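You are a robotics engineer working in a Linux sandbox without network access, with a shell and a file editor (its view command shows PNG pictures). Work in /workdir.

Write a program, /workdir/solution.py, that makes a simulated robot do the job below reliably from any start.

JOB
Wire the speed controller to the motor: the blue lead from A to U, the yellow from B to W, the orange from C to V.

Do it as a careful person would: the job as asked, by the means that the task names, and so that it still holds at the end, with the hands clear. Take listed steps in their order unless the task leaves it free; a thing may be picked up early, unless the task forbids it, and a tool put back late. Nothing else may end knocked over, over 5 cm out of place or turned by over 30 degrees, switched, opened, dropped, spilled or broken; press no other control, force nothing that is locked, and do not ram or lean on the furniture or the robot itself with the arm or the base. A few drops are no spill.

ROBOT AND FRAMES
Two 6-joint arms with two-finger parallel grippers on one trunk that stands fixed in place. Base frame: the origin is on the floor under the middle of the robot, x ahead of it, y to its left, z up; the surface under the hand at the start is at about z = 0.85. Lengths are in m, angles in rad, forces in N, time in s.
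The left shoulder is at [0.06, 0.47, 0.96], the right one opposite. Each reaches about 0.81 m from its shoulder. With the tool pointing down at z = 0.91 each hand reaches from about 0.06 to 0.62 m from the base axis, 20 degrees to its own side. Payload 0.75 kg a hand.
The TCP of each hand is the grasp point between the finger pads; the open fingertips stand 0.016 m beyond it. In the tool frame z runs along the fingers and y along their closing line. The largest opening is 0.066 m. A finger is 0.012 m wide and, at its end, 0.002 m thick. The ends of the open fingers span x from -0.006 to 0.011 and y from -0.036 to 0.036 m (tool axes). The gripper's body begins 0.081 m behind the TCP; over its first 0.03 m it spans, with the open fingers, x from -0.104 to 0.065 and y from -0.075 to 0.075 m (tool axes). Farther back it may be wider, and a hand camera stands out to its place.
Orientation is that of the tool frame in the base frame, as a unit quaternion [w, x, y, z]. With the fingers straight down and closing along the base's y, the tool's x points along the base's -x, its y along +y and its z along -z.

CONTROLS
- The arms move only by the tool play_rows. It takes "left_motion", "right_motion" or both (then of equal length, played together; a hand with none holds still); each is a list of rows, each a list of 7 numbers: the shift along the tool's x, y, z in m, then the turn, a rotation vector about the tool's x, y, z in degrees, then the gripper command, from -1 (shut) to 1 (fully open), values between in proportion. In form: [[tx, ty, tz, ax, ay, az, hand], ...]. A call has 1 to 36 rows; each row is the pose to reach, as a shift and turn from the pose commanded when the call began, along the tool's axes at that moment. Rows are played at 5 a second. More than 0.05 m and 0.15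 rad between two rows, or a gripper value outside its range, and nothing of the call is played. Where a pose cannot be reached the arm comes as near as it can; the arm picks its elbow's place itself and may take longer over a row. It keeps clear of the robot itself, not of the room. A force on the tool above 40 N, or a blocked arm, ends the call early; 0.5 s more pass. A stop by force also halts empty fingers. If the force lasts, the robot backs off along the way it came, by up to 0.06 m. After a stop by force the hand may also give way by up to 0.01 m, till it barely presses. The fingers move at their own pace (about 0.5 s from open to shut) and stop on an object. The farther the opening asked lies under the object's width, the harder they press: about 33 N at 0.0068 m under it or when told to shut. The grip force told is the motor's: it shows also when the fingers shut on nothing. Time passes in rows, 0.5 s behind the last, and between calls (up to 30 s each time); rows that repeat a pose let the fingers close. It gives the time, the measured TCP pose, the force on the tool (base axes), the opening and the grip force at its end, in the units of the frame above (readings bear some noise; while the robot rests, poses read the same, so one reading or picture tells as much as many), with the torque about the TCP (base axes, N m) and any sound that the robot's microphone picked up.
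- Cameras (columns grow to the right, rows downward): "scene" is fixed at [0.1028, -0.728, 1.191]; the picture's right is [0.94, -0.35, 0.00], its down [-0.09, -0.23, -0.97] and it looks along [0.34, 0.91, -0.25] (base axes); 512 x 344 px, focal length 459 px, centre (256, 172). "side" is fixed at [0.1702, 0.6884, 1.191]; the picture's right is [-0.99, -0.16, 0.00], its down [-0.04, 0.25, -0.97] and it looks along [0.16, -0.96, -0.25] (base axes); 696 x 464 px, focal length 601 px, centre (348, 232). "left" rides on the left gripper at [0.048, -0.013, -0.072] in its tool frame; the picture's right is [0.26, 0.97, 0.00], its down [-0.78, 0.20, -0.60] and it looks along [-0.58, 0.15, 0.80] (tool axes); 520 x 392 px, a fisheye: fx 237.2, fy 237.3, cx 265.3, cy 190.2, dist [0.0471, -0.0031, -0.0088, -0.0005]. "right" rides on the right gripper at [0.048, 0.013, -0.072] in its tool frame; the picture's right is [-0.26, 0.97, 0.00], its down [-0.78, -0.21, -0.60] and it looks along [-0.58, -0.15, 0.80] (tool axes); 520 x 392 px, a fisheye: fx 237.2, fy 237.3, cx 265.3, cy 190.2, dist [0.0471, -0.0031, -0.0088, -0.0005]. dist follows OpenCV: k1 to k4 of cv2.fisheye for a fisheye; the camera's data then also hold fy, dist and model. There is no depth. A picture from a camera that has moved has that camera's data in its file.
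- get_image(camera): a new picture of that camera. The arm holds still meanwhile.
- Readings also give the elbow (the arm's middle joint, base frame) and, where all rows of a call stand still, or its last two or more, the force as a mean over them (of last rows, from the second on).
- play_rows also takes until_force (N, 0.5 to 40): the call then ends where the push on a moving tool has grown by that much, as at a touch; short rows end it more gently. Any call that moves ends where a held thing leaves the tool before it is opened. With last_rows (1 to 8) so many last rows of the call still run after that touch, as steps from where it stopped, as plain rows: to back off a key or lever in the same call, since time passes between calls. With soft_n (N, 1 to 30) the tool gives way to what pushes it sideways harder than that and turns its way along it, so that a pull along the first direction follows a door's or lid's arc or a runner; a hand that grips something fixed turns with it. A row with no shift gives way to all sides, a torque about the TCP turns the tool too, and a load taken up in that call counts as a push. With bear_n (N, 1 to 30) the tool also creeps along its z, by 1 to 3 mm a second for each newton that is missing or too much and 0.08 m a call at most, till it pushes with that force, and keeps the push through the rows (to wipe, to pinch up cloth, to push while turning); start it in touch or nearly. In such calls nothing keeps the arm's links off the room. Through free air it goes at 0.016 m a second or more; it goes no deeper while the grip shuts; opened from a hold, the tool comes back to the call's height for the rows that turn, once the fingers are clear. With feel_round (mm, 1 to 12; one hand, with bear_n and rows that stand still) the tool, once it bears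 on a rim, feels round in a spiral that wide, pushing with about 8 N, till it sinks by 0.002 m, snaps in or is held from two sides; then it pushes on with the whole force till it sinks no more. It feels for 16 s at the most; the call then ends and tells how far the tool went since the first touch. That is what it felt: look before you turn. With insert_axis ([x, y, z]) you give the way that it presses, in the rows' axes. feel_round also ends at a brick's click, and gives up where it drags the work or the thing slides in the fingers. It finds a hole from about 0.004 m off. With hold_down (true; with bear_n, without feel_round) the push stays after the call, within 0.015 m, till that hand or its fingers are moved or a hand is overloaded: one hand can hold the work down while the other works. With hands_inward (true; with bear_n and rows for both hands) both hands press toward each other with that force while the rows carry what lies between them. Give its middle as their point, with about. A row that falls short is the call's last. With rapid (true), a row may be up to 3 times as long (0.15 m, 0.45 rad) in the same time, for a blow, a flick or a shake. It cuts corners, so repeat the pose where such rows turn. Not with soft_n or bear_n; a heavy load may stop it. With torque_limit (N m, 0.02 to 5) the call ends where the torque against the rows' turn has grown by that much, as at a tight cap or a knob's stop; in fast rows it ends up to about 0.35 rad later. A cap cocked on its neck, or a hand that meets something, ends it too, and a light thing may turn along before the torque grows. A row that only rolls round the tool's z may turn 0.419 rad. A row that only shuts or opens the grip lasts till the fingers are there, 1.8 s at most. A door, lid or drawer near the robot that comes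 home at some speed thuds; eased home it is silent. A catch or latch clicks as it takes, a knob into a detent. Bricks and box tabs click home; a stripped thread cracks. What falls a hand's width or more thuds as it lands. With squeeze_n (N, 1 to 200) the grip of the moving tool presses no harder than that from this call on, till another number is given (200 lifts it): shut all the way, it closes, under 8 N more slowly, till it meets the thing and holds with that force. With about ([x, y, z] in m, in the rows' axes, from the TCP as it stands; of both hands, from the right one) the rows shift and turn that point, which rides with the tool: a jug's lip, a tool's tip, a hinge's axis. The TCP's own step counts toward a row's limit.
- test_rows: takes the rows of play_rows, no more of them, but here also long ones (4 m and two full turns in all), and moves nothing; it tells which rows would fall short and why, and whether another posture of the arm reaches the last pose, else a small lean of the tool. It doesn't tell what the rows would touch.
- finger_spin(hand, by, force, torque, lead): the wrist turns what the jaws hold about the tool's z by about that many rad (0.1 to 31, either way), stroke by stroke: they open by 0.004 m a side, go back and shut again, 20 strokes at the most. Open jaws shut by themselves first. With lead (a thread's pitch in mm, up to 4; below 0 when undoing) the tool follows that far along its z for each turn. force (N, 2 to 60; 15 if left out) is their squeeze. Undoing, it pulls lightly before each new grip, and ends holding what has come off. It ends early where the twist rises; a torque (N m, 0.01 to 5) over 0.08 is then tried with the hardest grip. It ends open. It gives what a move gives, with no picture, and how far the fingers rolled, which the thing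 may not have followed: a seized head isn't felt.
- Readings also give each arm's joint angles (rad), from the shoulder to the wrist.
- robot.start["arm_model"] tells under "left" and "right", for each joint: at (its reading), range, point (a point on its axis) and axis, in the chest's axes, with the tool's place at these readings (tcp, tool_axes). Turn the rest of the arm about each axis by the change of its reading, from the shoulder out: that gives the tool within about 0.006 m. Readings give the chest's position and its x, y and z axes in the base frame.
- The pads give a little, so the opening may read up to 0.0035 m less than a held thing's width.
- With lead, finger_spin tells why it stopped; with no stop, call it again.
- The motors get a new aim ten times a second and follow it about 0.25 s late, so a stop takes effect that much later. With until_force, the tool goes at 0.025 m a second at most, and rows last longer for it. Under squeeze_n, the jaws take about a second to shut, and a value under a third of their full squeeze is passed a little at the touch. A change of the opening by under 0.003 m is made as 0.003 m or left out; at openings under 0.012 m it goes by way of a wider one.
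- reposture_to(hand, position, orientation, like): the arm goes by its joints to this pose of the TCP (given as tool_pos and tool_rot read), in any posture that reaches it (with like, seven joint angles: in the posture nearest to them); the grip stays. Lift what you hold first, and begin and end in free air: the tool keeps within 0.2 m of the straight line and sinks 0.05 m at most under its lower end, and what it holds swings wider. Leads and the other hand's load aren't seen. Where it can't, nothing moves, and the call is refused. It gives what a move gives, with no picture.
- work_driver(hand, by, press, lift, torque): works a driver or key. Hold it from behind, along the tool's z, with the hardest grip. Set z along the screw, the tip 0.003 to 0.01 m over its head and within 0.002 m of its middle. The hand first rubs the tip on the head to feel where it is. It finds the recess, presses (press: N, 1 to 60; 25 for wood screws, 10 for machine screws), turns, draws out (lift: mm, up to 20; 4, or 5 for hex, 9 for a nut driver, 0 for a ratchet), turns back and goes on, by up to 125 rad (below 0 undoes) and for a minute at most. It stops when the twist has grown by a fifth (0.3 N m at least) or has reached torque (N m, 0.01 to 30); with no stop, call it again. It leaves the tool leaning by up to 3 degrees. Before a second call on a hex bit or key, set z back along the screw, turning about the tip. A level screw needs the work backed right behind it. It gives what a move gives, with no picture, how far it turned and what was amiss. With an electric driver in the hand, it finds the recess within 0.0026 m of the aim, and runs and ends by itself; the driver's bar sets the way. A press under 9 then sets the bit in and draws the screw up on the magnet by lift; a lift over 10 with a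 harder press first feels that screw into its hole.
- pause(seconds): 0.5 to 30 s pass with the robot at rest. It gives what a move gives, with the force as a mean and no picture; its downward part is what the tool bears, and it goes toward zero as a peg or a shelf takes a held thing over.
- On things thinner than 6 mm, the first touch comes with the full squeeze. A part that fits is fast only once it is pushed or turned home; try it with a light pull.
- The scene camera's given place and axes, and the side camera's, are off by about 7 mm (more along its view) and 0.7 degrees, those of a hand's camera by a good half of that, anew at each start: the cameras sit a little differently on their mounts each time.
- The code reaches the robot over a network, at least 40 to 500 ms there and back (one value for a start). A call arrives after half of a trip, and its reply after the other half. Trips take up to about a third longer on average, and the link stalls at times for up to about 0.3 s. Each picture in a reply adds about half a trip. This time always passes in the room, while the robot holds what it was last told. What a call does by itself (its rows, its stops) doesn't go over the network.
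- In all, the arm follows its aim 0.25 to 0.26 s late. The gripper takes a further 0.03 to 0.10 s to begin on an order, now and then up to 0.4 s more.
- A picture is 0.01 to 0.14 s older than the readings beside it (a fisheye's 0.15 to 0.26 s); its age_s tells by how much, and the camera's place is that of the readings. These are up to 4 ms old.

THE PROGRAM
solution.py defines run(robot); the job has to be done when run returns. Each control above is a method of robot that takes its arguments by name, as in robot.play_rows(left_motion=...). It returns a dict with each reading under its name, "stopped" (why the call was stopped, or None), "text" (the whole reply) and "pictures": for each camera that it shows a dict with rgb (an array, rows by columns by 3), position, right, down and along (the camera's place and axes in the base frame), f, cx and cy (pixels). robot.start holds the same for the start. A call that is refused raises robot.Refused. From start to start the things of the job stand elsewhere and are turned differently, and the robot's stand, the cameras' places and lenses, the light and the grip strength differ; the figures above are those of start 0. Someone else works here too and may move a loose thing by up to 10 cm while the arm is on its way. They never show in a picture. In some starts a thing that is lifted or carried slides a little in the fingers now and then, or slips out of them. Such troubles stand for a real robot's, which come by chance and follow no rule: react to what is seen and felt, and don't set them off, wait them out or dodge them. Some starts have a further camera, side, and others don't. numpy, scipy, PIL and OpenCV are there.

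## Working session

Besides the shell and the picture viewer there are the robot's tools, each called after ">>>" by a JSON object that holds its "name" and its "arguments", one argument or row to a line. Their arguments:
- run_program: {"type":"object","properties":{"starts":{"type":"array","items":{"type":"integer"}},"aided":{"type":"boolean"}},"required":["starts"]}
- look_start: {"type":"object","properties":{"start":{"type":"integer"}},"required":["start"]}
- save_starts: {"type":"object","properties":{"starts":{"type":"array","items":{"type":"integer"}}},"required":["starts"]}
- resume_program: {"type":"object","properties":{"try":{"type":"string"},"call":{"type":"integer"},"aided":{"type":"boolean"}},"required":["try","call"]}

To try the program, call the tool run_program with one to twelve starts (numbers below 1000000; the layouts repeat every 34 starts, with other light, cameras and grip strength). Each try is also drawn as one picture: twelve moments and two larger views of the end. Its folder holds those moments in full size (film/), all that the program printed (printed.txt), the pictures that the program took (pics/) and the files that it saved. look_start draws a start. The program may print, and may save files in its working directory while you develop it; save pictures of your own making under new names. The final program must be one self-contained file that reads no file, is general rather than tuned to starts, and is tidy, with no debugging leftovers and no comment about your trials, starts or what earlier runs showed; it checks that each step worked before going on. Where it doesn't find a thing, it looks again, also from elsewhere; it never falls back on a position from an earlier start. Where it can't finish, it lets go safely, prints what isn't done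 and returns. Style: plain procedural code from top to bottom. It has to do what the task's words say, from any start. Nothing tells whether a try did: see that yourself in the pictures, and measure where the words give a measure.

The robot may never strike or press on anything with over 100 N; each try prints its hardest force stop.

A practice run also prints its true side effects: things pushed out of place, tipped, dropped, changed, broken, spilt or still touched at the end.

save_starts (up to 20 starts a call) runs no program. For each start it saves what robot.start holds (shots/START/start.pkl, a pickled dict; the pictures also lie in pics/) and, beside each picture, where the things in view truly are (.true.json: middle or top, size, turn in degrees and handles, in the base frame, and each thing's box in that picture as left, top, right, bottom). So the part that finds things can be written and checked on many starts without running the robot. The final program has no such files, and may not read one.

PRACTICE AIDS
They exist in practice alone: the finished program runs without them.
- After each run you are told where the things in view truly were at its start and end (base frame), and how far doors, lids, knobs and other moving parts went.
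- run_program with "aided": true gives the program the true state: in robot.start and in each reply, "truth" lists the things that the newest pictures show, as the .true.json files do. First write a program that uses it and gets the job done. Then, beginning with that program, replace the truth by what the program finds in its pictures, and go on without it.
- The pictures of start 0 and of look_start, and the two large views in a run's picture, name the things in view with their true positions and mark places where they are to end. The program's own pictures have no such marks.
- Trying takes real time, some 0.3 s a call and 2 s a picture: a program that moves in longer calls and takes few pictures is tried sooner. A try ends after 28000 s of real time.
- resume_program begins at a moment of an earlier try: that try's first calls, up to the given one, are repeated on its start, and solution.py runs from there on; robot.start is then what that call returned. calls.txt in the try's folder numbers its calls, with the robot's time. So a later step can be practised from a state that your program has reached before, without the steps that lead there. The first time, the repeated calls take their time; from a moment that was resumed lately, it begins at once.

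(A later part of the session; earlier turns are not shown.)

```bash
cd /workdir && cat src/d_plugs.py src/e_arms.py
```

```text
# ------------------------------------------------------------------ plugs
# A plug's frame: origin in the middle of the shoulder that meets the socket, x along the pin.

PIN, BODY, RADIUS = 0.015, 0.0242, 0.00625
CONE, CONE_WIDE, CONE_NARROW = 0.0093, 0.0045, 0.0027


def plug_outline(eye):
    """Points of the plug's outline as seen from eye, with the outline's direction and outward side at each."""
    facing, distance = np.arctan2(eye[2], eye[1]), np.hypot(eye[1], eye[2])
    ring = lambda angle: np.array([0, np.cos(facing + angle), np.sin(facing + angle)])
    rows = []
    for side in (-1, 1):
        for x0, r0, x1, r1, count in ((0, RADIUS, -BODY, RADIUS, 12), (-BODY, CONE_WIDE, -BODY - CONE, CONE_NARROW, 4)):
            grazing = ring(side * np.arccos(np.clip((r0 + (r1 - r0) / (x1 - x0) * (eye[0] - x0)) / distance, -1, 1)))
            a, b = x0 * X + r0 * grazing, x1 * X + r1 * grazing
            rows += [(*p, *unit(b - a), *grazing) for p in between(a, b, count, 0.35 if x0 else 0.06, 0.92)]
        for x, outward, angles in ((0, X, (0.1, 0.3, 0.5, 0.7, 0.9, 1.1)), (-BODY, -X, (0.95, 1.15))):
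            for angle in angles:
                angle = side * (np.pi - angle if (eye[0] - x) * outward[0] > 0 else angle)
                rows.append((*(x * X + RADIUS * ring(angle)), *ring(angle + np.pi / 2), *outward))
    return np.split(np.array(rows), 3, 1)


def match_plug(view, colour, plug, reach):
    """Rows that tie the plug's outline to the picture; its colour has to show inside them, in light or in shadow."""
    T = inverse(view["eye"]) @ plug
    contrast, brightness = view["colour"] @ np.float32(CONTRASTS[colour]), view["colour"].max(2)
    near = ramp(-np.linalg.norm(T[:3, 3]), -0.2, -0.12)
    field = contrast / (near * (brightness - 0.6) + 1)
    rows = match_edges(unmasked(view), T, *plug_outline(inverse(T)[:3, 3]), field, reach, 0.035)
    inside = rows[:, 5:7] - 2.5 * rows[:, 3:5]
    pure = sample(contrast, inside) > 0.02 + PURITY[colour] * sample(brightness, inside)
    return rows[pure | (sample(view[colour], inside) > 0.5)]


def fit_plug(view, colour, guess, prior, x=np.zeros(6)):
    """The plug's pose from its outline, and the share of points that agree."""
    for reach in (6, 4, 2.5, 2):
        rows = match_plug(view, colour, nudged(guess, x), reach)
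        residuals = lambda x: misfit(view, inverse(view["eye"]) @ nudged(guess, x), rows) / 0.7
        x, _ = least_squares(residuals, x, prior, reach / 1.4)
    return nudged(guess, x), (np.abs(residuals(x)) < 1.5).sum() / 48


def slide_plug(view, colour, guess, prior, x=np.zeros(6)):
    """As fit_plug, but a poor fit is also tried from further back and ahead, as the sides fit anywhere along it."""
    best = fit_plug(view, colour, guess, prior, x)
    for slide in (-0.005, -0.009, 0.005):
        if best[1] < 0.75:
            other = fit_plug(view, colour, guess, prior, x + (slide, 0, 0, 0, 0, 0))
            best = other if other[1] > best[1] + 0.12 else best
    return best


def lattice(xs, ys):
    return np.array([(x, y, 0) for x in xs for y in ys]) / 1000


# Points at which a plug's colour shows, on its body and its tail, and at which it doesn't, beside it and ahead of it.
ON_BODY, ON_TAIL = lattice((-3, -7.5, -12, -16.5, -21), (-4, 4)), lattice((-27, -31, -35, -39), (0,))
BESIDE = np.vstack([lattice((-4, -12, -20), (-10.5, 10.5)), lattice((-31, -37), (-7, 7))])
AHEAD = lattice((4, 9, 14), (-3, 0, 3))
LYING = variances(0.004, 0.004, 0.002, 1e-4, 0.04, 0.15)
MAP_CELL, MAP_CORNER, MAP_SHAPE = 0.001, np.array([0.08, -0.45]), (620, 1150)


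def plug_scores(view, colour, poses):
    """How much each of these poses looks like a plug, 1 at best. A cord is too thin, and it goes on ahead."""
    poses = inverse(view["eye"]) @ poses
    body, tail, beside, ahead = (patch_values(view, view[colour], poses, points)
                                 for points in (ON_BODY, ON_TAIL, BESIDE, AHEAD))
    wide, goes_on = body.reshape(-1, 5, 2).min(2).mean(1), ahead.reshape(-1, 3, 3).max(2).min(1)
    return wide * (0.6 + 0.4 * tail.mean(1)) - 0.5 * beside.mean(1) - 0.3 * goes_on - 0.1 * ahead.mean(1)


def hidden_share(view, plug):
    """How much of a plug's outline the hand hides."""
    return sample(view["hidden"], project(view, carry(inverse(view["eye"]) @ plug, BESIDE)), 1).mean()


def bench_pixels(view, height):
    """For each cell of the bench's map, the pixel that shows the point at this height above it."""
    cells = np.stack(np.indices(MAP_SHAPE, np.float32), -1) * np.float32(MAP_CELL) + np.float32(MAP_CORNER)
    T = inverse(view["eye"]).astype(np.float32)
    return project(view, cells @ T[:3, :2].T + np.float32(carry(T, (0, 0, BENCH + height)))).astype(np.float32)


def lying_plugs(view, colour):
    """What might be plugs of this colour lying on the bench, as (pose, quality); a clear one has a quality near 1.

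    A broad patch of the colour is something else."""
    grid = np.meshgrid(np.arange(-8, 9, 2) / 1000, np.arange(-8, 9, 2) / 1000, np.arange(0, 6.28, 0.13))
    trials = frames(np.insert(np.stack(grid, -1).reshape(-1, 3), [2, 2, 2], 0, 1)) @ frame(BODY / 2 * X)
    shown = cv2.remap(view[colour] * (1 - view["hidden"]), bench_pixels(view, RADIUS), None, cv2.INTER_LINEAR)
    alone = ramp(-cv2.blur(shown, (71, 71)), -0.42, -0.25)
    blobs, found = alone * blur(cv2.erode(shown, disc(7)), 4), []
    peaks = np.argwhere((blobs == cv2.dilate(blobs, np.ones((13, 13)))) & (blobs > 0.15))
    for peak in sorted(peaks, key=lambda peak: -blobs[tuple(peak)])[:24]:
        poses = frame((*(MAP_CORNER + MAP_CELL * peak), BENCH + RADIUS)) @ trials
        scores = plug_scores(view, colour, poses)
        if scores.max() > 0.3:
            pose, share = fit_plug(view, colour, poses[scores.argmax()], LYING)
            found.append((pose, alone[tuple(peak)] * share * scores.max() * (1 - hidden_share(view, pose)) ** 2))
    return found


# ------------------------------------------------------------------ arms
# The readings come from the motors, so a Kalman filter tracks what they leave out: for each arm the offsets of the
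# joints and of the tool and the joints' slack, and with them the stand's place and heading.

JOINTS = [0, 1, 3, 4, 5, 6]
STIFFNESS = np.array([85.0, 320, 240, 70, 150, 10])
LAG_RISING = np.array([-0.004, 0.003, 0.002, -0.004, -0.006, -0.005])
LAG_FALLING = np.array([0.004, 0.028, 0.018, 0.004, 0.006, 0.005])
SLACK = np.array([0.002, 0.003, 0.003, 0.01, 0.012, 0.01])
ARM_ERRORS = variances([0.01, 0.015, 0.02, 0.04, 0.04, 0.04], [0.003] * 3, [0.025] * 3, SLACK)
FULL_OPENING, MOST_BEND = 0.066, 0.12
HAND_SPHERES = np.array([[0, 0, 0.008, 0.013], [-0.004, 0, -0.015, 0.022], [-0.008, 0, -0.048, 0.036],
                         [-0.012, -0.055, -0.095, 0.027], [-0.012, 0.055, -0.095, 0.027], [-0.01, 0, -0.1, 0.04],
                         [0, 0, -0.15, 0.04], [-0.078, 0, -0.115, 0.033], [0.05, 0, -0.078, 0.022]])


def read_pose(reading, hand):
    w, x, y, z = reading[hand + "_tool_rot"]
    return frame(reading[hand + "_tool_pos"], Rotation.from_quat([x, y, z, w]).as_matrix())


def new_arm(start, hand, first_state):
    model, pose = start["arm_model"][hand], read_pose(start, hand)
    arm = {"hand": hand, "side": 1 if hand == "left" else -1, "states": first_state + np.arange(18),
           "chest": frame(start["chest position"], Rotation.from_matrix(np.transpose(start["chest axes"])).as_matrix()),
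           "rest": frame(model["tcp"], Rotation.from_matrix(np.transpose(model["tool_axes"])).as_matrix()),
           "at": np.array(model["at"])[JOINTS], "range": np.array(model["range"])[JOINTS],
           "points": np.array(model["point"])[JOINTS], "axes": unit(np.array(model["axis"])[JOINTS]),
           "mount": inverse(pose) @ camera_pose(start["pictures"][hand]), "gains": np.ones(3),
           "lags": np.array([LAG_RISING, LAG_FALLING]), "opening": start[hand + "_grip_width"], "asked": FULL_OPENING}
    arm["q"] = read_joints(arm, start)
    arm["aim"] = arm["q"] - arm["lags"].mean(0)
    arm["command"] = kinematics(arm, arm["aim"])[0]
    return arm


def kinematics(arm, q):
    """The tool's pose, its Jacobian and the joints' places."""
    T, points, axes = arm["chest"], np.empty((6, 3)), np.empty((6, 3))
    for j, (point, axis) in enumerate(zip(arm["points"], arm["axes"])):
        points[j], axes[j] = carry(T, point), T[:3, :3] @ axis
        R = turn(axis * (q[j] - arm["at"][j]))
        T = T @ frame(point - R @ point, R)
    T = T @ arm["rest"]
    return T, np.vstack([np.cross(axes, T[:3, 3] - points).T, axes.T]), points


def inverse_kinematics(arm, goal, q):
    for _ in range(25):
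        T, J, _ = kinematics(arm, q)
        error = np.r_[goal[:3, 3] - T[:3, 3], turn_vector(goal[:3, :3] @ T[:3, :3].T)]
        if np.abs(error).max() < 1e-6:
            return q
        step = J.T @ np.linalg.solve(J @ J.T + 1e-6 * np.eye(6), error)
        q = q + step * min(1, 0.5 / np.abs(step).max())
    return None


def tool_pose(cell, arm, q=None, state=None):
    """Where the tool truly is at the joint readings q."""
    errors = (cell["state"] if state is None else state)[arm["states"]]
    return nudged(kinematics(arm, (arm["q"] if q is None else q) + errors[:6] + errors[12:])[0], errors[6:12])


def stand_pose(cell, state=None):
    x, y, angle = (cell["state"] if state is None else state)[:3]
    return frame((x, y, BENCH), turn(angle * Z))


def joints_for(cell, arm, goal, seed=None, margin=1.0):
    """Joint readings that put the tool truly at goal, well inside the arm's reach, or None."""
    errors = cell["state"][arm["states"]]
    goal = goal @ inverse(nudged(np.eye(4), errors[6:12]))
    if seed is None:
        x, y = goal[:2, 3] - carry(arm["chest"], arm["points"][0])[:2]
        swing, yaw = np.arctan2(y, x), heading(goal) + np.pi
        seed = np.array([-arm["side"] * swing, 0.4, 1.2, 0, 1.5, arm["side"] * (yaw - swing)])
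    q = inverse_kinematics(arm, goal, seed)
    if q is None:
        return None
    q = (q - errors[:6] - errors[12:] + np.pi) % (2 * np.pi) - np.pi
    inside = (q > arm["range"][:, 0] + 0.15 * margin).all() and (q < arm["range"][:, 1] - 0.15 * margin).all()
    return q if inside and q[2] > 0.15 + 0.3 * margin and q[4] > 0.15 + 0.2 * margin and abs(q[3]) < 1.9 else None


def hand_axes(yaw, tilt, roll):
    """Fingers down and closing across the heading yaw; tilt swings them forward and roll to the left."""
    return turn(yaw * Z) @ turn(roll * X) @ turn((np.pi - tilt) * Y)


def other_arm(cell, arm):
    return cell["arms"][arm["side"] > 0]


def hand_spheres(cell, arm, q):
    """Centres and radii of balls that cover the hand and the forearm."""
    elbow, wrist = kinematics(arm, q)[2][[2, 4]]
    centres = np.vstack([carry(tool_pose(cell, arm, q), HAND_SPHERES[:, :3]), between(wrist, elbow, 6)])
    return centres, np.r_[HAND_SPHERES[:, 3], [0.045] * 6]


def gap_between(spheres, others):
    (a, a_radii), (b, b_radii) = spheres, others
    return (np.linalg.norm(a[:, None] - b, axis=2) - a_radii[:, None] - b_radii).min()


def loosen(cell, arm, amount):
    """After a move or a load, less is known of the joints' slack."""
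    slack, kept = arm["states"][12:], np.exp(-amount / 0.4)
    cell["state"][slack] *= kept
    cell["covariance"][slack] *= kept
    cell["covariance"][:, slack] *= kept
    cell["covariance"][slack, slack] += (1 - kept ** 2) * SLACK ** 2


def read_joints(arm, reading):
    """The joint readings, refined by the finer reading of the tool's position."""
    q = np.array(reading[arm["hand"] + "_joint angles"])[JOINTS]
    T, J, _ = kinematics(arm, q)
    error = reading[arm["hand"] + "_tool_pos"] - T[:3, 3]
    return q + J[:3].T @ np.linalg.solve(J[:3] @ J[:3].T + 0.005 * np.eye(3), error)


def take_reading(cell, reading):
    """Keeps what a reply tells. A stop leaves both arms commanded to where they are."""
    cell["heard"] += str(reading.get("heard", ""))
    for arm in cell["arms"]:
        q = read_joints(arm, reading)
        loosen(cell, arm, np.abs(q - arm["q"]).max())
        arm["q"], arm["opening"] = q, reading[arm["hand"] + "_grip_width"]
        arm["load"] = np.r_[reading[arm["hand"] + "_force"], reading[arm["hand"] + "_ft_torque"]]
        if reading["stopped"]:
            arm["aim"], arm["command"] = q, read_pose(reading, arm["hand"])


def play(cell, arm, aims):
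    """Commands joint aims, one a row; tells whether all were played."""
    grip = float(np.clip(2 * arm["asked"] / FULL_OPENING - 1, -1, 1))
    for first in range(0, len(aims), 36):
        poses = [kinematics(arm, aim)[0] for aim in aims[first:first + 36]]
        steps = [offset(arm["command"], pose) for pose in poses]
        rows = [[*map(float, step[:3]), *map(float, np.degrees(step[3:])), grip] for step in steps]
        try:
            reading = cell["robot"].play_rows(**{arm["hand"] + "_motion": rows})
        except cell["robot"].Refused:
            return False
        take_reading(cell, reading)
        if reading["stopped"] or "out of reach" in reading["text"]:
            arm["aim"], arm["command"] = arm["q"], read_pose(reading, arm["hand"])
            return False
        arm["aim"], arm["command"] = aims[first + len(poses) - 1], poses[-1]
    return True


def aims_along(arm, path):
    """Joint aims that take the readings along this path, leading each joint by its friction and sag."""
    aims, last, aim = [], arm["q"], arm["aim"]
    for q in path:
        moving = np.abs(q - last) > 0.0004
        goal = np.where(moving, q - np.where(q > last, *arm["lags"]), aim)
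        change = np.abs(offset(kinematics(arm, aim)[0], kinematics(arm, goal)[0]))
        count = int(max(np.linalg.norm(change[:3]) / 0.045, np.linalg.norm(change[3:]) / 0.135)) + 1
        aims += list(between(aim, goal, count + 1)[1:])
        last, aim = np.where(moving, q, last), goal
    return aims


def path_to(cell, arm, start, goal, pace):
    """Joint readings from start to goal, with the tool on a straight line, easing in and out."""
    a, b = tool_pose(cell, arm, start), tool_pose(cell, arm, goal)
    length = max(np.linalg.norm(b[:3, 3] - a[:3, 3]) / pace, np.abs(goal - start).max() / (4 * pace))
    path = []
    for share in np.sin(np.linspace(0, np.pi / 2, int(1.3 * length) + 2)[1:-1]) ** 1.5:
        q = start + share * (goal - start)
        straight = frame(a[:3, 3] + share * (b[:3, 3] - a[:3, 3]), tool_pose(cell, arm, q)[:3, :3])
        better = joints_for(cell, arm, straight, q, margin=0)
        path.append(q if better is None else better)
    return path + [goal]


def move(cell, arm, *goals, pace=0.03, free=True):
    """Takes the tool through these poses; tells whether it went all the way. Free moves teach the joints' lags."""
    path, before = [arm["q"]], arm["q"]
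    for goal in goals:
        q = joints_for(cell, arm, goal, margin=0)
        if q is None:
            return False
        path += path_to(cell, arm, path[-1], q, pace)
    aims = aims_along(arm, path[1:])
    if not play(cell, arm, aims + aims[-1:]):
        return False
    last_leg = path[-1] - path[max(0, len(path) - 3)]
    for j in np.flatnonzero((np.abs(last_leg) > 0.001) & free):
        way = int(last_leg[j] < 0)
        surprise = np.clip(arm["q"][j] - arm["aim"][j] - arm["lags"][way, j], -0.012, 0.012)
        arm["lags"][way, j] += 0.45 * surprise
        arm["lags"][1 - way, j] += 0.15 * surprise * (abs(arm["q"][j] - before[j]) > 0.02)
    return True


def set_opening(cell, arm, opening):
    arm["asked"] = opening
    play(cell, arm, [arm["aim"]] * 3)


def reposture(cell, arm, goal):
    """A free move by the joints, after which the commanded pose is known again; tells whether it was made."""
    q = joints_for(cell, arm, goal)
    if q is None:
        return False
    aim = q - arm["lags"].mean(0)
    command = kinematics(arm, aim)[0]
    x, y, z, w = map(float, Rotation.from_matrix(command[:3, :3]).as_quat())
    like = [float(angle) for angle in np.insert(aim, 2, 0)]
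    try:
        reading = cell["robot"].reposture_to(hand=arm["hand"], position=command[:3, 3].tolist(),
                                             orientation=[w, x, y, z], like=like)
    except cell["robot"].Refused:
        return False
    arm["aim"], arm["command"] = aim, command
    take_reading(cell, reading)
    return True


def lean(cell, arm, force, path=None):
    """Bends the soft joints so that the fingertips push with this force, at rest or along a path of close readings.

    The joints' friction is led along the path, or else along the force."""
    path = np.array([arm["q"]] if path is None else path)
    T, J, _ = kinematics(arm, path[0])
    bend = np.clip(J.T @ np.r_[force, np.cross(0.016 * T[:3, 2], force)] / STIFFNESS, -MOST_BEND, MOST_BEND)
    steps, giving = np.diff([arm["q"], *path], axis=0), np.linalg.solve(J, np.r_[unit(force), 0, 0, 0])
    rising = np.where(np.abs(steps) > 0.0004, steps > 0, np.clip(0.5 + giving, 0, 1))
    aims = path + bend - rising * arm["lags"][0] - (1 - rising) * arm["lags"][1]
    aims = np.clip(aims, arm["range"][:, 0] + 0.1, arm["range"][:, 1] - 0.1)
    way = offset(arm["command"], kinematics(arm, aims[0])[0])
    count = int(max(np.linalg.norm(way[:3]) / 0.01, np.linalg.norm(way[3:]) / 0.1)) + 2
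    loosen(cell, arm, 0.15)
    return play(cell, arm, [*between(arm["aim"], aims[0], count)[1:-1], *aims, aims[-1]])


def glide(cell, arm, force, goals):
    """Takes the tool through these close poses, one a row, while it pushes with this force."""
    path = [joints_for(cell, arm, goal, arm["q"], margin=0) for goal in goals]
    return all(q is not None for q in path) and lean(cell, arm, force, path)


def within_reach(cell, arm, pose):
    """This pose, drawn toward the arm's shoulder as far as it takes to reach it."""
    inward = unit((carry(arm["chest"], arm["points"][0]) - pose[:3, 3]) * (1, 1, 0))
    for distance in np.arange(0, 0.2, 0.01):
        if joints_for(cell, arm, shifted(pose, distance * inward), margin=0.4) is not None:
            return shifted(pose, distance * inward)
    return pose
```

```bash
cd /workdir && cat src/f_looking.py src/g_planning.py; grep -n "def draw_out" -A 22 src_v12/h_handling.py
```

```text
# ------------------------------------------------------------------ looking

WALL_TINT, BRISK, GOOD_FIT = np.array([1.04, 1, 0.92]), 0.043, 0.68


def take_picture(cell, arm):
    view = prepare(cell["robot"].get_image(camera=arm["hand"])["pictures"][arm["hand"]], arm["gains"])
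    view["opening"], view["eye"] = arm["opening"], tool_pose(cell, arm) @ arm["mount"]
    view["hidden"] = hand_mask(view, arm["mount"], arm["opening"])
    return view


def calibrate_camera(cell, arm):
    """Shows the fingers against the wall, to learn the camera's seat on the hand and its colour cast."""
    best = 0.4, arm["mount"], arm["gains"]
    for across, tilt in ((0.2, 1.15), (0.15, 1.25), (0.3, 1.05)):
        facing_wall = frame((0.38, arm["side"] * across, BENCH + 0.28), hand_axes(0, tilt, 0))
        if best[0] < GOOD_MOUNT and reposture(cell, arm, facing_wall):
            views = []
            for opening in (0.014, FULL_OPENING):
                set_opening(cell, arm, opening)
                views.append(unmasked(take_picture(cell, arm)))
            mount, agreement = fit_mount(views, arm["mount"])
            wall = np.median(views[-1]["colour"][230:320, 225:295].reshape(-1, 3), 0)
            if agreement > best[0]:
                best = agreement, mount, np.clip(wall[1] / wall * WALL_TINT, 0.75, 1.35)
    _, arm["mount"], arm["gains"] = best


def seen_stand(cell, arm, state):
    return inverse(tool_pose(cell, arm, state=state) @ arm["mount"]) @ stand_pose(cell, state)


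def register(cell, arm, view):
    """Fits the stand in this view and, if it is there, updates the filter; gives the share of points that fit, or 0."""
    state, covariance = cell["state"], cell["covariance"]
    guess = seen_stand(cell, arm, state)
    H = slopes(lambda s: offset(guess, seen_stand(cell, arm, s)), state)
    prior = H @ covariance @ H.T + variances([1e-4] * 6)
    fit_from, merit = lambda x: fit_stand(view, guess, 2 * prior, x, cell["plugged"]), lambda fit: fit[2] - 0.3 * fit[3]
    best, vague = fit_from(np.zeros(6)), np.sqrt(np.trace(prior[:3, :3])) > 0.008
    if vague or best[2] < 0.7 * best[3]:
        score = lambda x, smooth: stand_scores(view, guess @ frames(x), smooth)
        found, _ = search(score, prior, (4000, 2000, 1500, 1000, 800))
        wider = max((fit_from(found + (0, aside, 0, 0, 0, 0)) for aside in (0, -0.008, 0.008)), key=merit)
        if vague or merit(wider) > merit(best) + 8 and wider[2] > 0.7 * wider[3]:
            best = wider
    x, posterior, agreeing, possible = best
    view["stand gone"] = agreeing < 0.25 * possible
    enough = max(20, 0.55 * possible) if vague else max(8, 0.45 * possible)
    if agreeing < enough or x @ np.linalg.solve(prior + posterior, x) > 60:
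        return 0
    gain = covariance @ H.T @ np.linalg.inv(prior)
    for _ in range(3):
        state = state + gain @ (x - offset(guess, seen_stand(cell, arm, state)))
    kept = prior @ np.linalg.inv(prior + posterior) @ posterior
    cell["state"], cell["covariance"] = state, covariance - gain @ (prior - kept) @ gain.T
    cell["evidence"] = agreeing
    return agreeing / max(possible, agreeing)


def unsettle_stand(cell, shift, angle):
    cell["covariance"][:3, :3] += variances(shift, shift, angle)


def belief(cell):
    """A copy of the cell whose filter can be changed on trial."""
    return dict(cell, state=cell["state"].copy(), covariance=cell["covariance"].copy())


def search_stand(cell, arm, view):
    """Looks for the stand all over the bench in this view; gives what register gives."""
    grid = np.meshgrid(np.arange(0.25, 0.68, 0.008), np.arange(-0.3, 0.36, 0.008), np.arange(-0.6, 0.61, 0.1))
    grid = np.stack(grid, -1).reshape(-1, 3)
    poses = frames(np.insert(grid, [2, 2, 2], [BENCH, 0, 0], 1))
    scores = np.hstack([stand_scores(view, inverse(view["eye"]) @ part, 3) for part in np.array_split(poses, 12)])
    cell["state"][:3] = grid[scores.argmax()]
    cell["covariance"][:3], cell["covariance"][:, :3] = 0, 0
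    unsettle_stand(cell, 0.015, 0.08)
    return register(cell, arm, view) if scores.max() > 0.15 else 0


def look(cell, arm, wary=False):
    """A picture from this hand, with the camera's true pose as far as the stand in it tells.

    A wary look also tries whether the stand fits better somewhere near, as it may have been moved."""
    view, moved = take_picture(cell, arm), belief(cell)
    view["fit"] = register(cell, arm, view)
    fit = search_stand(moved, arm, view) if wary and view["fit"] < 0.93 else 0
    jump = apart(stand_pose(moved), stand_pose(cell))
    better = fit > view["fit"] + (0.06 if jump > 0.015 else 0.2)
    if better and jump < 0.14 and (not view["fit"] or moved["evidence"] >= cell["evidence"]):
        view["fit"], cell["state"], cell["covariance"] = fit, moved["state"], moved["covariance"]
    view["eye"], view["stand"] = tool_pose(cell, arm) @ arm["mount"], stand_pose(cell)
    return view


def rise(cell, arm, height=0.16):
    """Takes the tool straight up to this height over the bench, where no cord stays on the fingers."""
    tool = tool_pose(cell, arm)
    if tool[2, 3] < BENCH + height - 0.015:
        above = shifted(tool, (BENCH + height - tool[2, 3]) * Z)
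        move(cell, arm, within_reach(cell, arm, above), pace=0.025, free=False)


def stand_aside(cell, arm):
    rest = frame((0.31, arm["side"] * 0.33, BENCH + 0.22), hand_axes(0, 0.1, 0))
    if apart(tool_pose(cell, arm), rest) > 0.03:
        rise(cell, arm)
        move(cell, arm, rest, pace=BRISK)


def look_from(cell, arm, pose):
    """A look from this pose with the fingers wide open."""
    rise(cell, arm)
    arm["asked"] = FULL_OPENING
    move(cell, arm, within_reach(cell, arm, pose), pace=BRISK)
    return look(cell, arm, wary=True)


def look_closely(cell, arm):
    """Tells whether this hand sees the stand well from close by."""
    stand_aside(cell, other_arm(cell, arm))
    close = frame((-0.06, arm["side"] * 0.06, 0.12), hand_axes(0, 0.42, -arm["side"] * 0.3))
    return look_from(cell, arm, stand_pose(cell) @ close)["fit"] > 0.55


def find_stand(cell):
    """Searches for the stand from several places and confirms it from close by with each hand."""
    for (ahead, across), arm in product(((0.34, 0.05), (0.42, 0.1), (0.27, 0.0)), cell["arms"]):
        kept = belief(cell)
        stand_aside(cell, other_arm(cell, arm))
        rise(cell, arm)
        arm["asked"] = FULL_OPENING
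        outlook = frame((ahead, arm["side"] * across, BENCH + 0.23), hand_axes(0, 0.25, -arm["side"] * 0.25))
        move(cell, arm, outlook, pace=BRISK)
        if search_stand(cell, arm, take_picture(cell, arm)) and all(
                look_closely(cell, hand) for hand in (arm, other_arm(cell, arm))):
            return True
        cell["state"], cell["covariance"] = kept["state"], kept["covariance"]
    return False


def new_cell(robot):
    arms = [new_arm(robot.start, "left", 3), new_arm(robot.start, "right", 21)]
    covariance = np.zeros((39, 39))
    covariance[3:21, 3:21], covariance[21:, 21:] = ARM_ERRORS, ARM_ERRORS
    return {"robot": robot, "arms": arms, "state": np.zeros(39), "covariance": covariance, "plugged": {},
            "checked": set(), "heard": "", "misses": 0, "partings": 0}


# ------------------------------------------------------------------ choosing grips and places

GRIP_BEHIND, CORD_BEHIND, TILTS = 0.014, 0.045, (0.26, 0.44)
STAND_MIDDLE, STAND_HALF = np.array([0.031, 0, 0.03]), np.array([0.033, 0.155, 0.037])
PLUG_HALF = np.array([0.017, 0.012, 0.006])
CORD, ARCH_MARGIN = 0.245, 0.014
HOVER, APPROACH, OVER_SOCKET = 0.07, 0.028, 0.04


def level(pose):
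    return frame(pose[:3, 3], turn(heading(pose) * Z))


def inserter(cell, name):
    return cell["arms"][name in "UVW"]


def open_sockets(cell, colour):
    return [name for name in LEADS[colour] if name not in cell["plugged"]]


def grip_on(tilt, roll=0.0, behind=GRIP_BEHIND):
    """The tool in the frame of a lying plug, with the fingertips down on the bench."""
    depth = (TIP_BACK[0] * np.sin(tilt) + TIP_BACK[2] * np.cos(tilt) - 0.006) / np.cos(tilt)
    return frame(-behind * X, hand_axes(0, tilt, roll)) @ frame(-depth * Z)


def in_socket(cell, name, gap):
    """A plug's pose in line with a socket, with its shoulder this far from the face."""
    return stand_pose(cell) @ frame(SOCKETS[name] - gap * X)


def at_socket(cell, name, gap, held, roll):
    return in_socket(cell, name, gap) @ frame(rotation=turn(roll * X)) @ inverse(held)


def on_top(cell, spot, height):
    """The tool pose with the shut fingertips this high over a spot (y, yaw, tilt, roll) on the stand."""
    return stand_pose(cell) @ frame((0.011, spot[0], TOP + height), hand_axes(*spot[1:])) @ frame(-TIP_BACK)


def room_at_stand(cell, tool, spheres=HAND_SPHERES):
    """The hand's least distance from the stand and the plugs in it."""
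    centres = carry(inverse(stand_pose(cell)) @ tool, spheres[:, :3])
    boxes = [(STAND_MIDDLE, STAND_HALF)] + [(SOCKETS[name] - PLUG_HALF[0] * X, PLUG_HALF) for name in cell["plugged"]]
    return min((np.linalg.norm(np.maximum(np.abs(centres - middle) - half, 0), axis=1) - spheres[:, 3]).min()
               for middle, half in boxes)


def under_leads(cell, points):
    """Whether each point lies inside the arch that a finished lead makes before the stand, or close to it."""
    x, y, _ = np.moveaxis(carry(inverse(stand_pose(cell)), points), -1, 0)
    inside = np.zeros(x.shape, bool)
    for colour, names in LEADS.items():
        if not open_sockets(cell, colour):
            left, right = (SOCKETS[name][1] for name in names)
            across = np.abs(2 * y - left - right) / (left - right + 2 * ARCH_MARGIN)
            out = np.maximum(-x - BODY - CONE, 0) / (0.38 * np.sqrt(CORD ** 2 - (left - right) ** 2) + ARCH_MARGIN)
            inside |= across ** 2.5 + out ** 2.5 < 1
    return inside


def way_out(cell, points, direction):
    """How far these points have to go in this direction to be clear of the finished leads."""
    distances = np.arange(0, 0.13, 0.004)
    return distances[under_leads(cell, points + distances[:, None, None] * direction).any(1).argmin()]


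def run_up(cell, plug, behind=GRIP_BEHIND):
    """How far behind their place at a lying plug the fingers have to come down, so as not to land inside an arch."""
    fingers = carry(level(plug), [(0.008 - behind, y, 0) for y in (-0.016, 0.016)])
    return way_out(cell, fingers, -level(plug)[:3, 0])


def reaches(cell, arm, tool, margin):
    """Whether the arm reaches this pose and the one from which it comes down on it."""
    return all(joints_for(cell, arm, shifted(tool, height * Z), margin=margin) is not None for height in (HOVER, 0))


def choose_grip(cell, arm, plug, tilts, behind=GRIP_BEHIND):
    """The (tilt, roll, behind) at which this arm can take a lying plug, or None."""
    start = -run_up(cell, plug, behind) * level(plug)[:3, 0]
    for roll, tilt in product((0, 0.17, -0.17, 0.33, -0.33), tilts):
        tool = level(plug) @ grip_on(tilt, roll, behind)
        has_room = room_at_stand(cell, tool) > 0.002
        if has_room and reaches(cell, arm, tool, 0.7) and reaches(cell, arm, shifted(tool, start), 0.5):
            return tilt, roll, behind
    return None


def plan_insertion(cell, name):
    """The grip's tilt, the roll at the socket and the spot where the other hand holds the stand, or None."""
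    arm = inserter(cell, name)
    helper, side = other_arm(cell, arm), arm["side"]
    beside = any(0 < side * (SOCKETS[other][1] - SOCKETS[name][1]) < 0.04 for other in cell["plugged"])
    pushes, holds = [], []
    for tilt, roll in product(TILTS, (0.1, 0.22, 0.35) if beside else (0.1, 0.22, 0.35, 0.5)):
        tools = [shifted(at_socket(cell, name, gap, inverse(grip_on(tilt)), -side * roll), height * Z)
                 for gap, height in ((0, 0), (APPROACH, OVER_SOCKET))]
        joints = [joints_for(cell, arm, tool) for tool in tools]
        if all(q is not None for q in joints):
            spheres = [np.concatenate(part) for part in zip(*[hand_spheres(cell, arm, q) for q in joints])]
            pushes.append((0.06 * (tilt - TILTS[0]) + 0.015 * roll, tilt, -side * roll, spheres))
    for y, yaw, tilt, roll in product((0.04, -0.04, -0.085), (0, 0.45, 0.87, 1.3), (0.26, 0.44, 0.6), (0, 0.26, 0.5)):
        spot = (side * y, side * yaw, tilt, side * roll)
        joints = [joints_for(cell, helper, on_top(cell, spot, height)) for height in (0, 0.05)]
        if all(q is not None for q in joints) and room_at_stand(cell, on_top(cell, spot, 0), HAND_SPHERES[3:]) > 0.008:
            holds.append((0.15 * (0.04 - y) + 0.01 * (tilt + roll), spot, hand_spheres(cell, helper, joints[0])))
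    plans = [(push_cost + hold_cost - min(gap, 0.025), (tilt, roll, spot))
             for (push_cost, tilt, roll, pushing), (hold_cost, spot, holding) in product(pushes, holds)
             for gap in [gap_between(pushing, holding)] if gap > 0.008]
    return min(plans)[1] if plans else None


def crowding(views, colour, poses):
    """How much of the bench round each of these plug poses the other leads cover."""
    around = np.array([(x, y, 0) for x in np.arange(-0.05, 0.02, 0.004) for y in np.arange(-0.028, 0.03, 0.004)])
    weights = np.exp(-(around[:, 1] / 0.02) ** 2) * np.where(around[:, 0] < -0.03, 0.4, 1)
    fields = [np.maximum.reduce([view[other] for other in LEADS if other != colour]) for view in views]
    shown = [patch_values(view, field, inverse(view["eye"]) @ poses, around) for view, field in zip(views, fields)]
    return np.max(shown, 0) @ weights / weights.sum()


def choose_place(cell, views, colour, name, plug, partner, arm, grip):
    """A free place where arm can lay a plug for the socket's own hand, within the cord's span of its partner.

    Gives its cost and its pose, or None."""
    grid = np.meshgrid(np.arange(-0.135, -0.06, 0.01), np.arange(-0.22, 0.22, 0.01), np.arange(-0.6, 0.61, 0.3))
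    grid = np.stack(grid, -1).reshape(-1, 3)
    poses, taker = stand_pose(cell) @ frames(np.insert(grid, [2, 2, 2], [RADIUS, 0, 0], 1)), inserter(cell, name)
    cost = 6 * crowding(views, colour, poses) + 0.03 * np.abs(grid[:, 2])
    cost += 0.3 * np.linalg.norm(poses[:, :2, 3] - plug[:2, 3], axis=1)
    cost += 5 * under_leads(cell, (poses @ [0.008, 0, 0, 1])[:, :3])
    other_name = LEADS[colour].replace(name, "")
    cost += 10 * np.maximum(0.04 - taker["side"] * (grid[:, 1] - SOCKETS[other_name][1]), 0)
    if partner is not None:
        too_far = np.maximum(np.linalg.norm(poses[:, :2, 3] - partner[:2, 3], axis=1) - SPAN, 0)
        cost += too_far * (200 if other_name in cell["plugged"] else 2)
    for margin in (1.6, 1.0):
        for k in np.argsort(cost + 10 * (taker["side"] * poses[:, 1, 3] < -0.15))[:500]:
            taking = poses[k] @ grip_on(TILTS[0], -0.17 * taker["side"])
            if reaches(cell, arm, poses[k] @ grip_on(*grip), 0.7) and reaches(cell, taker, taking, margin):
                return cost[k] + 1.6 - margin, poses[k]
    return None


167:def draw_out(cell, colour, plug):
168-    """Drags a plug back by its cord, away from whatever hinders the fingers; tells whether a hand could try."""
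169-    back = -level(plug)[:3, 0]
170-    shift = max(way_out(cell, plug[None, :3, 3], back), 0.035) * back
171-    if carry(inverse(stand_pose(cell)), plug[:3, 3] + shift)[0] < -0.16:
172-        return False
173-    for arm in sorted(cell["arms"], key=lambda arm: -arm["side"] * plug[1, 3]):
174-        grip = choose_grip(cell, arm, plug, TILTS, CORD_BEHIND)
175-        if grip:
176-            if straddle(cell, arm, colour, plug, grip) is not None:
177-                set_opening(cell, arm, 0)
178-                move(cell, arm, shifted(tool_pose(cell, arm), shift + 0.003 * Z), pace=0.012, free=False)
179-                set_opening(cell, arm, PICK_OPENING)
180-            withdraw(cell, arm)
181-            cell["misses"] = 0
182-            return True
183-    return False
184-
185-
186-# ------------------------------------------------------------------ plugging in
187-
188-SWEEP_HEIGHTS = (-0.001, -0.0032, 0.0012, -0.001, -0.0052, 0.0032)
189-FIRST_FORCES, FIRM_FORCES, SHOVING_FORCES = (9, 13), (17, 21, 25), (17, 23, 28, 32)
```

```bash
cd /workdir && ls runs | tail -20 && python3 top3.py 029_start229 all 2>&1 | tail -3; cat top3.py | head -40
```

```text
027_start76
027_start8012
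027_start9020
027_start93
028_start110
028_start124
028_start127
028_start144
028_start49
028_start56
028_start84
028_start90
029_start117
029_start161
029_start195
029_start229
029_start35
029_start40
029_start41
029_start81
"""top3.py RUN k... RUN k...: small bench maps"""
import sys,numpy as np,cv2,show
from top import *
ims=[]
for a in sys.argv[1:]:
    if 'start' in a: run=a; D=show.load(run); F=show.files(run); continue
    for k in (range(len(D['cells'])) if a=='all' else [int(a)]):
        if k>=len(D['cells']): continue
        call,col,idx,cell=D['cells'][k]
        if len(F)<D['npic']: F=[sorted(__import__('glob').glob(f'runs/{run}/pics/*.png'))[0]]*(D['npic']-len(F))+F
        F=F[len(F)-D['npic']:]
        parts=[bench(show.view_of(run,D,D['looks'][i]['pic'],F),s=0.0016) for i in idx]
        best=np.argmax([w for _,w in parts],0); im=np.zeros_like(parts[0][0])
        for j,(p,_) in enumerate(parts): im[best==j]=p[best==j]
        im=im[...,::-1].astype(np.uint8).copy(); cv2.putText(im,f"{run[1:3]}/{run[9:]} #{k} c{call} {''.join(cell['plugged'])}",(4,194),0,0.5,(255,255,255),1); ims.append(im)
mont(ims,'v/a.png',4)
```

View /workdir/v/a.png

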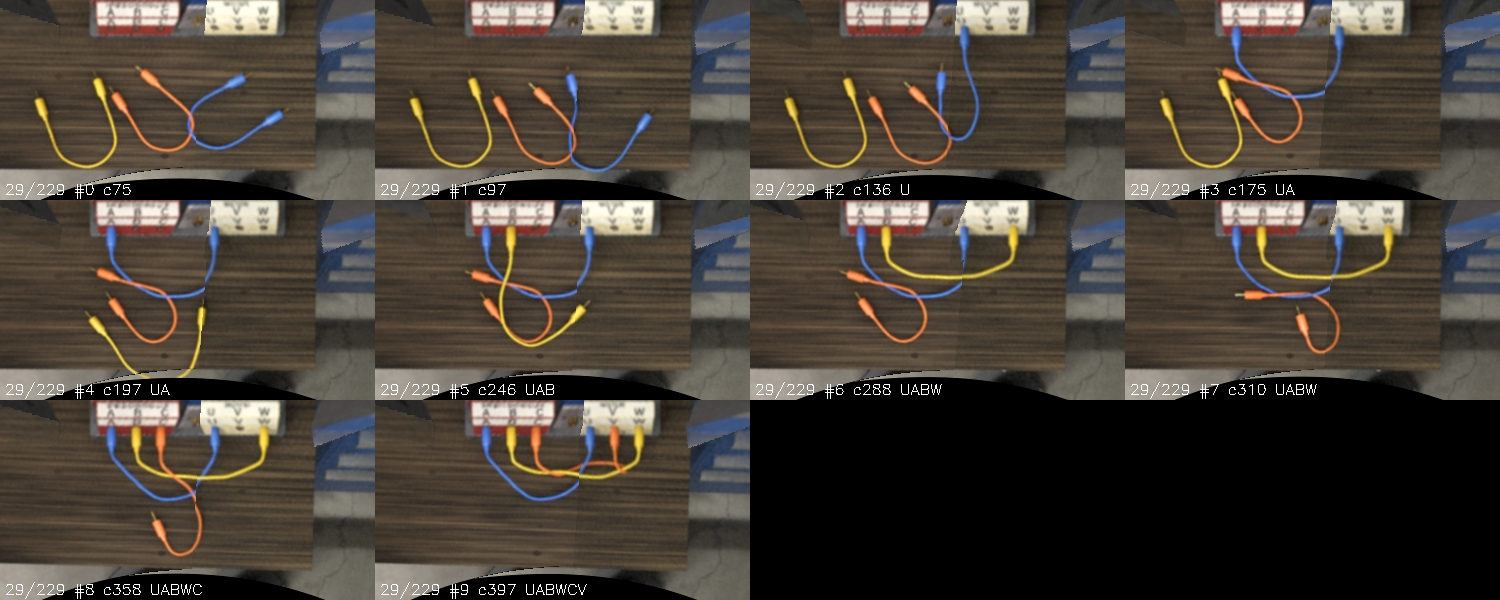

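```bash
cd /workdir && python3 top3.py 028_start127 all 2>&1 | tail -3; python3 br.py 029_start229 | head -30
```

```text
029_start229 {DRAG orange (-57,-23,8 19d) [-1.2 50. 0. ]} {SLID OFF} {DRAG orange (-87,66,8 18d) [-1.9 50. 0. ]} {SLID OFF} {DRAG orange (-55,20,8 34d) [-1.7 50. 0. ]} {SLID OFF} |p24 l(-65,-90,-62) >(-66,-5) |p32 r(-125,-137,-35) U ~-2 +1 |p45 l(-58,-5,-4) A {unreg r 0.25/111 s0} ~-2 +1 |p58 l(-69,146,21) >(-116,-20) |p66 l(-130,153,41) B ~~~-2 +1 |p82 r(-111,-33,-45) W ~~-2 +1 |p96 l(-101,123,36) >(-126,10) |p104 l(-92,109,90) C ~~~-2 +1 |p120 r(-133,53,25) V ~-2 +1 |p133 END 727s real 1582 cpu 78
```

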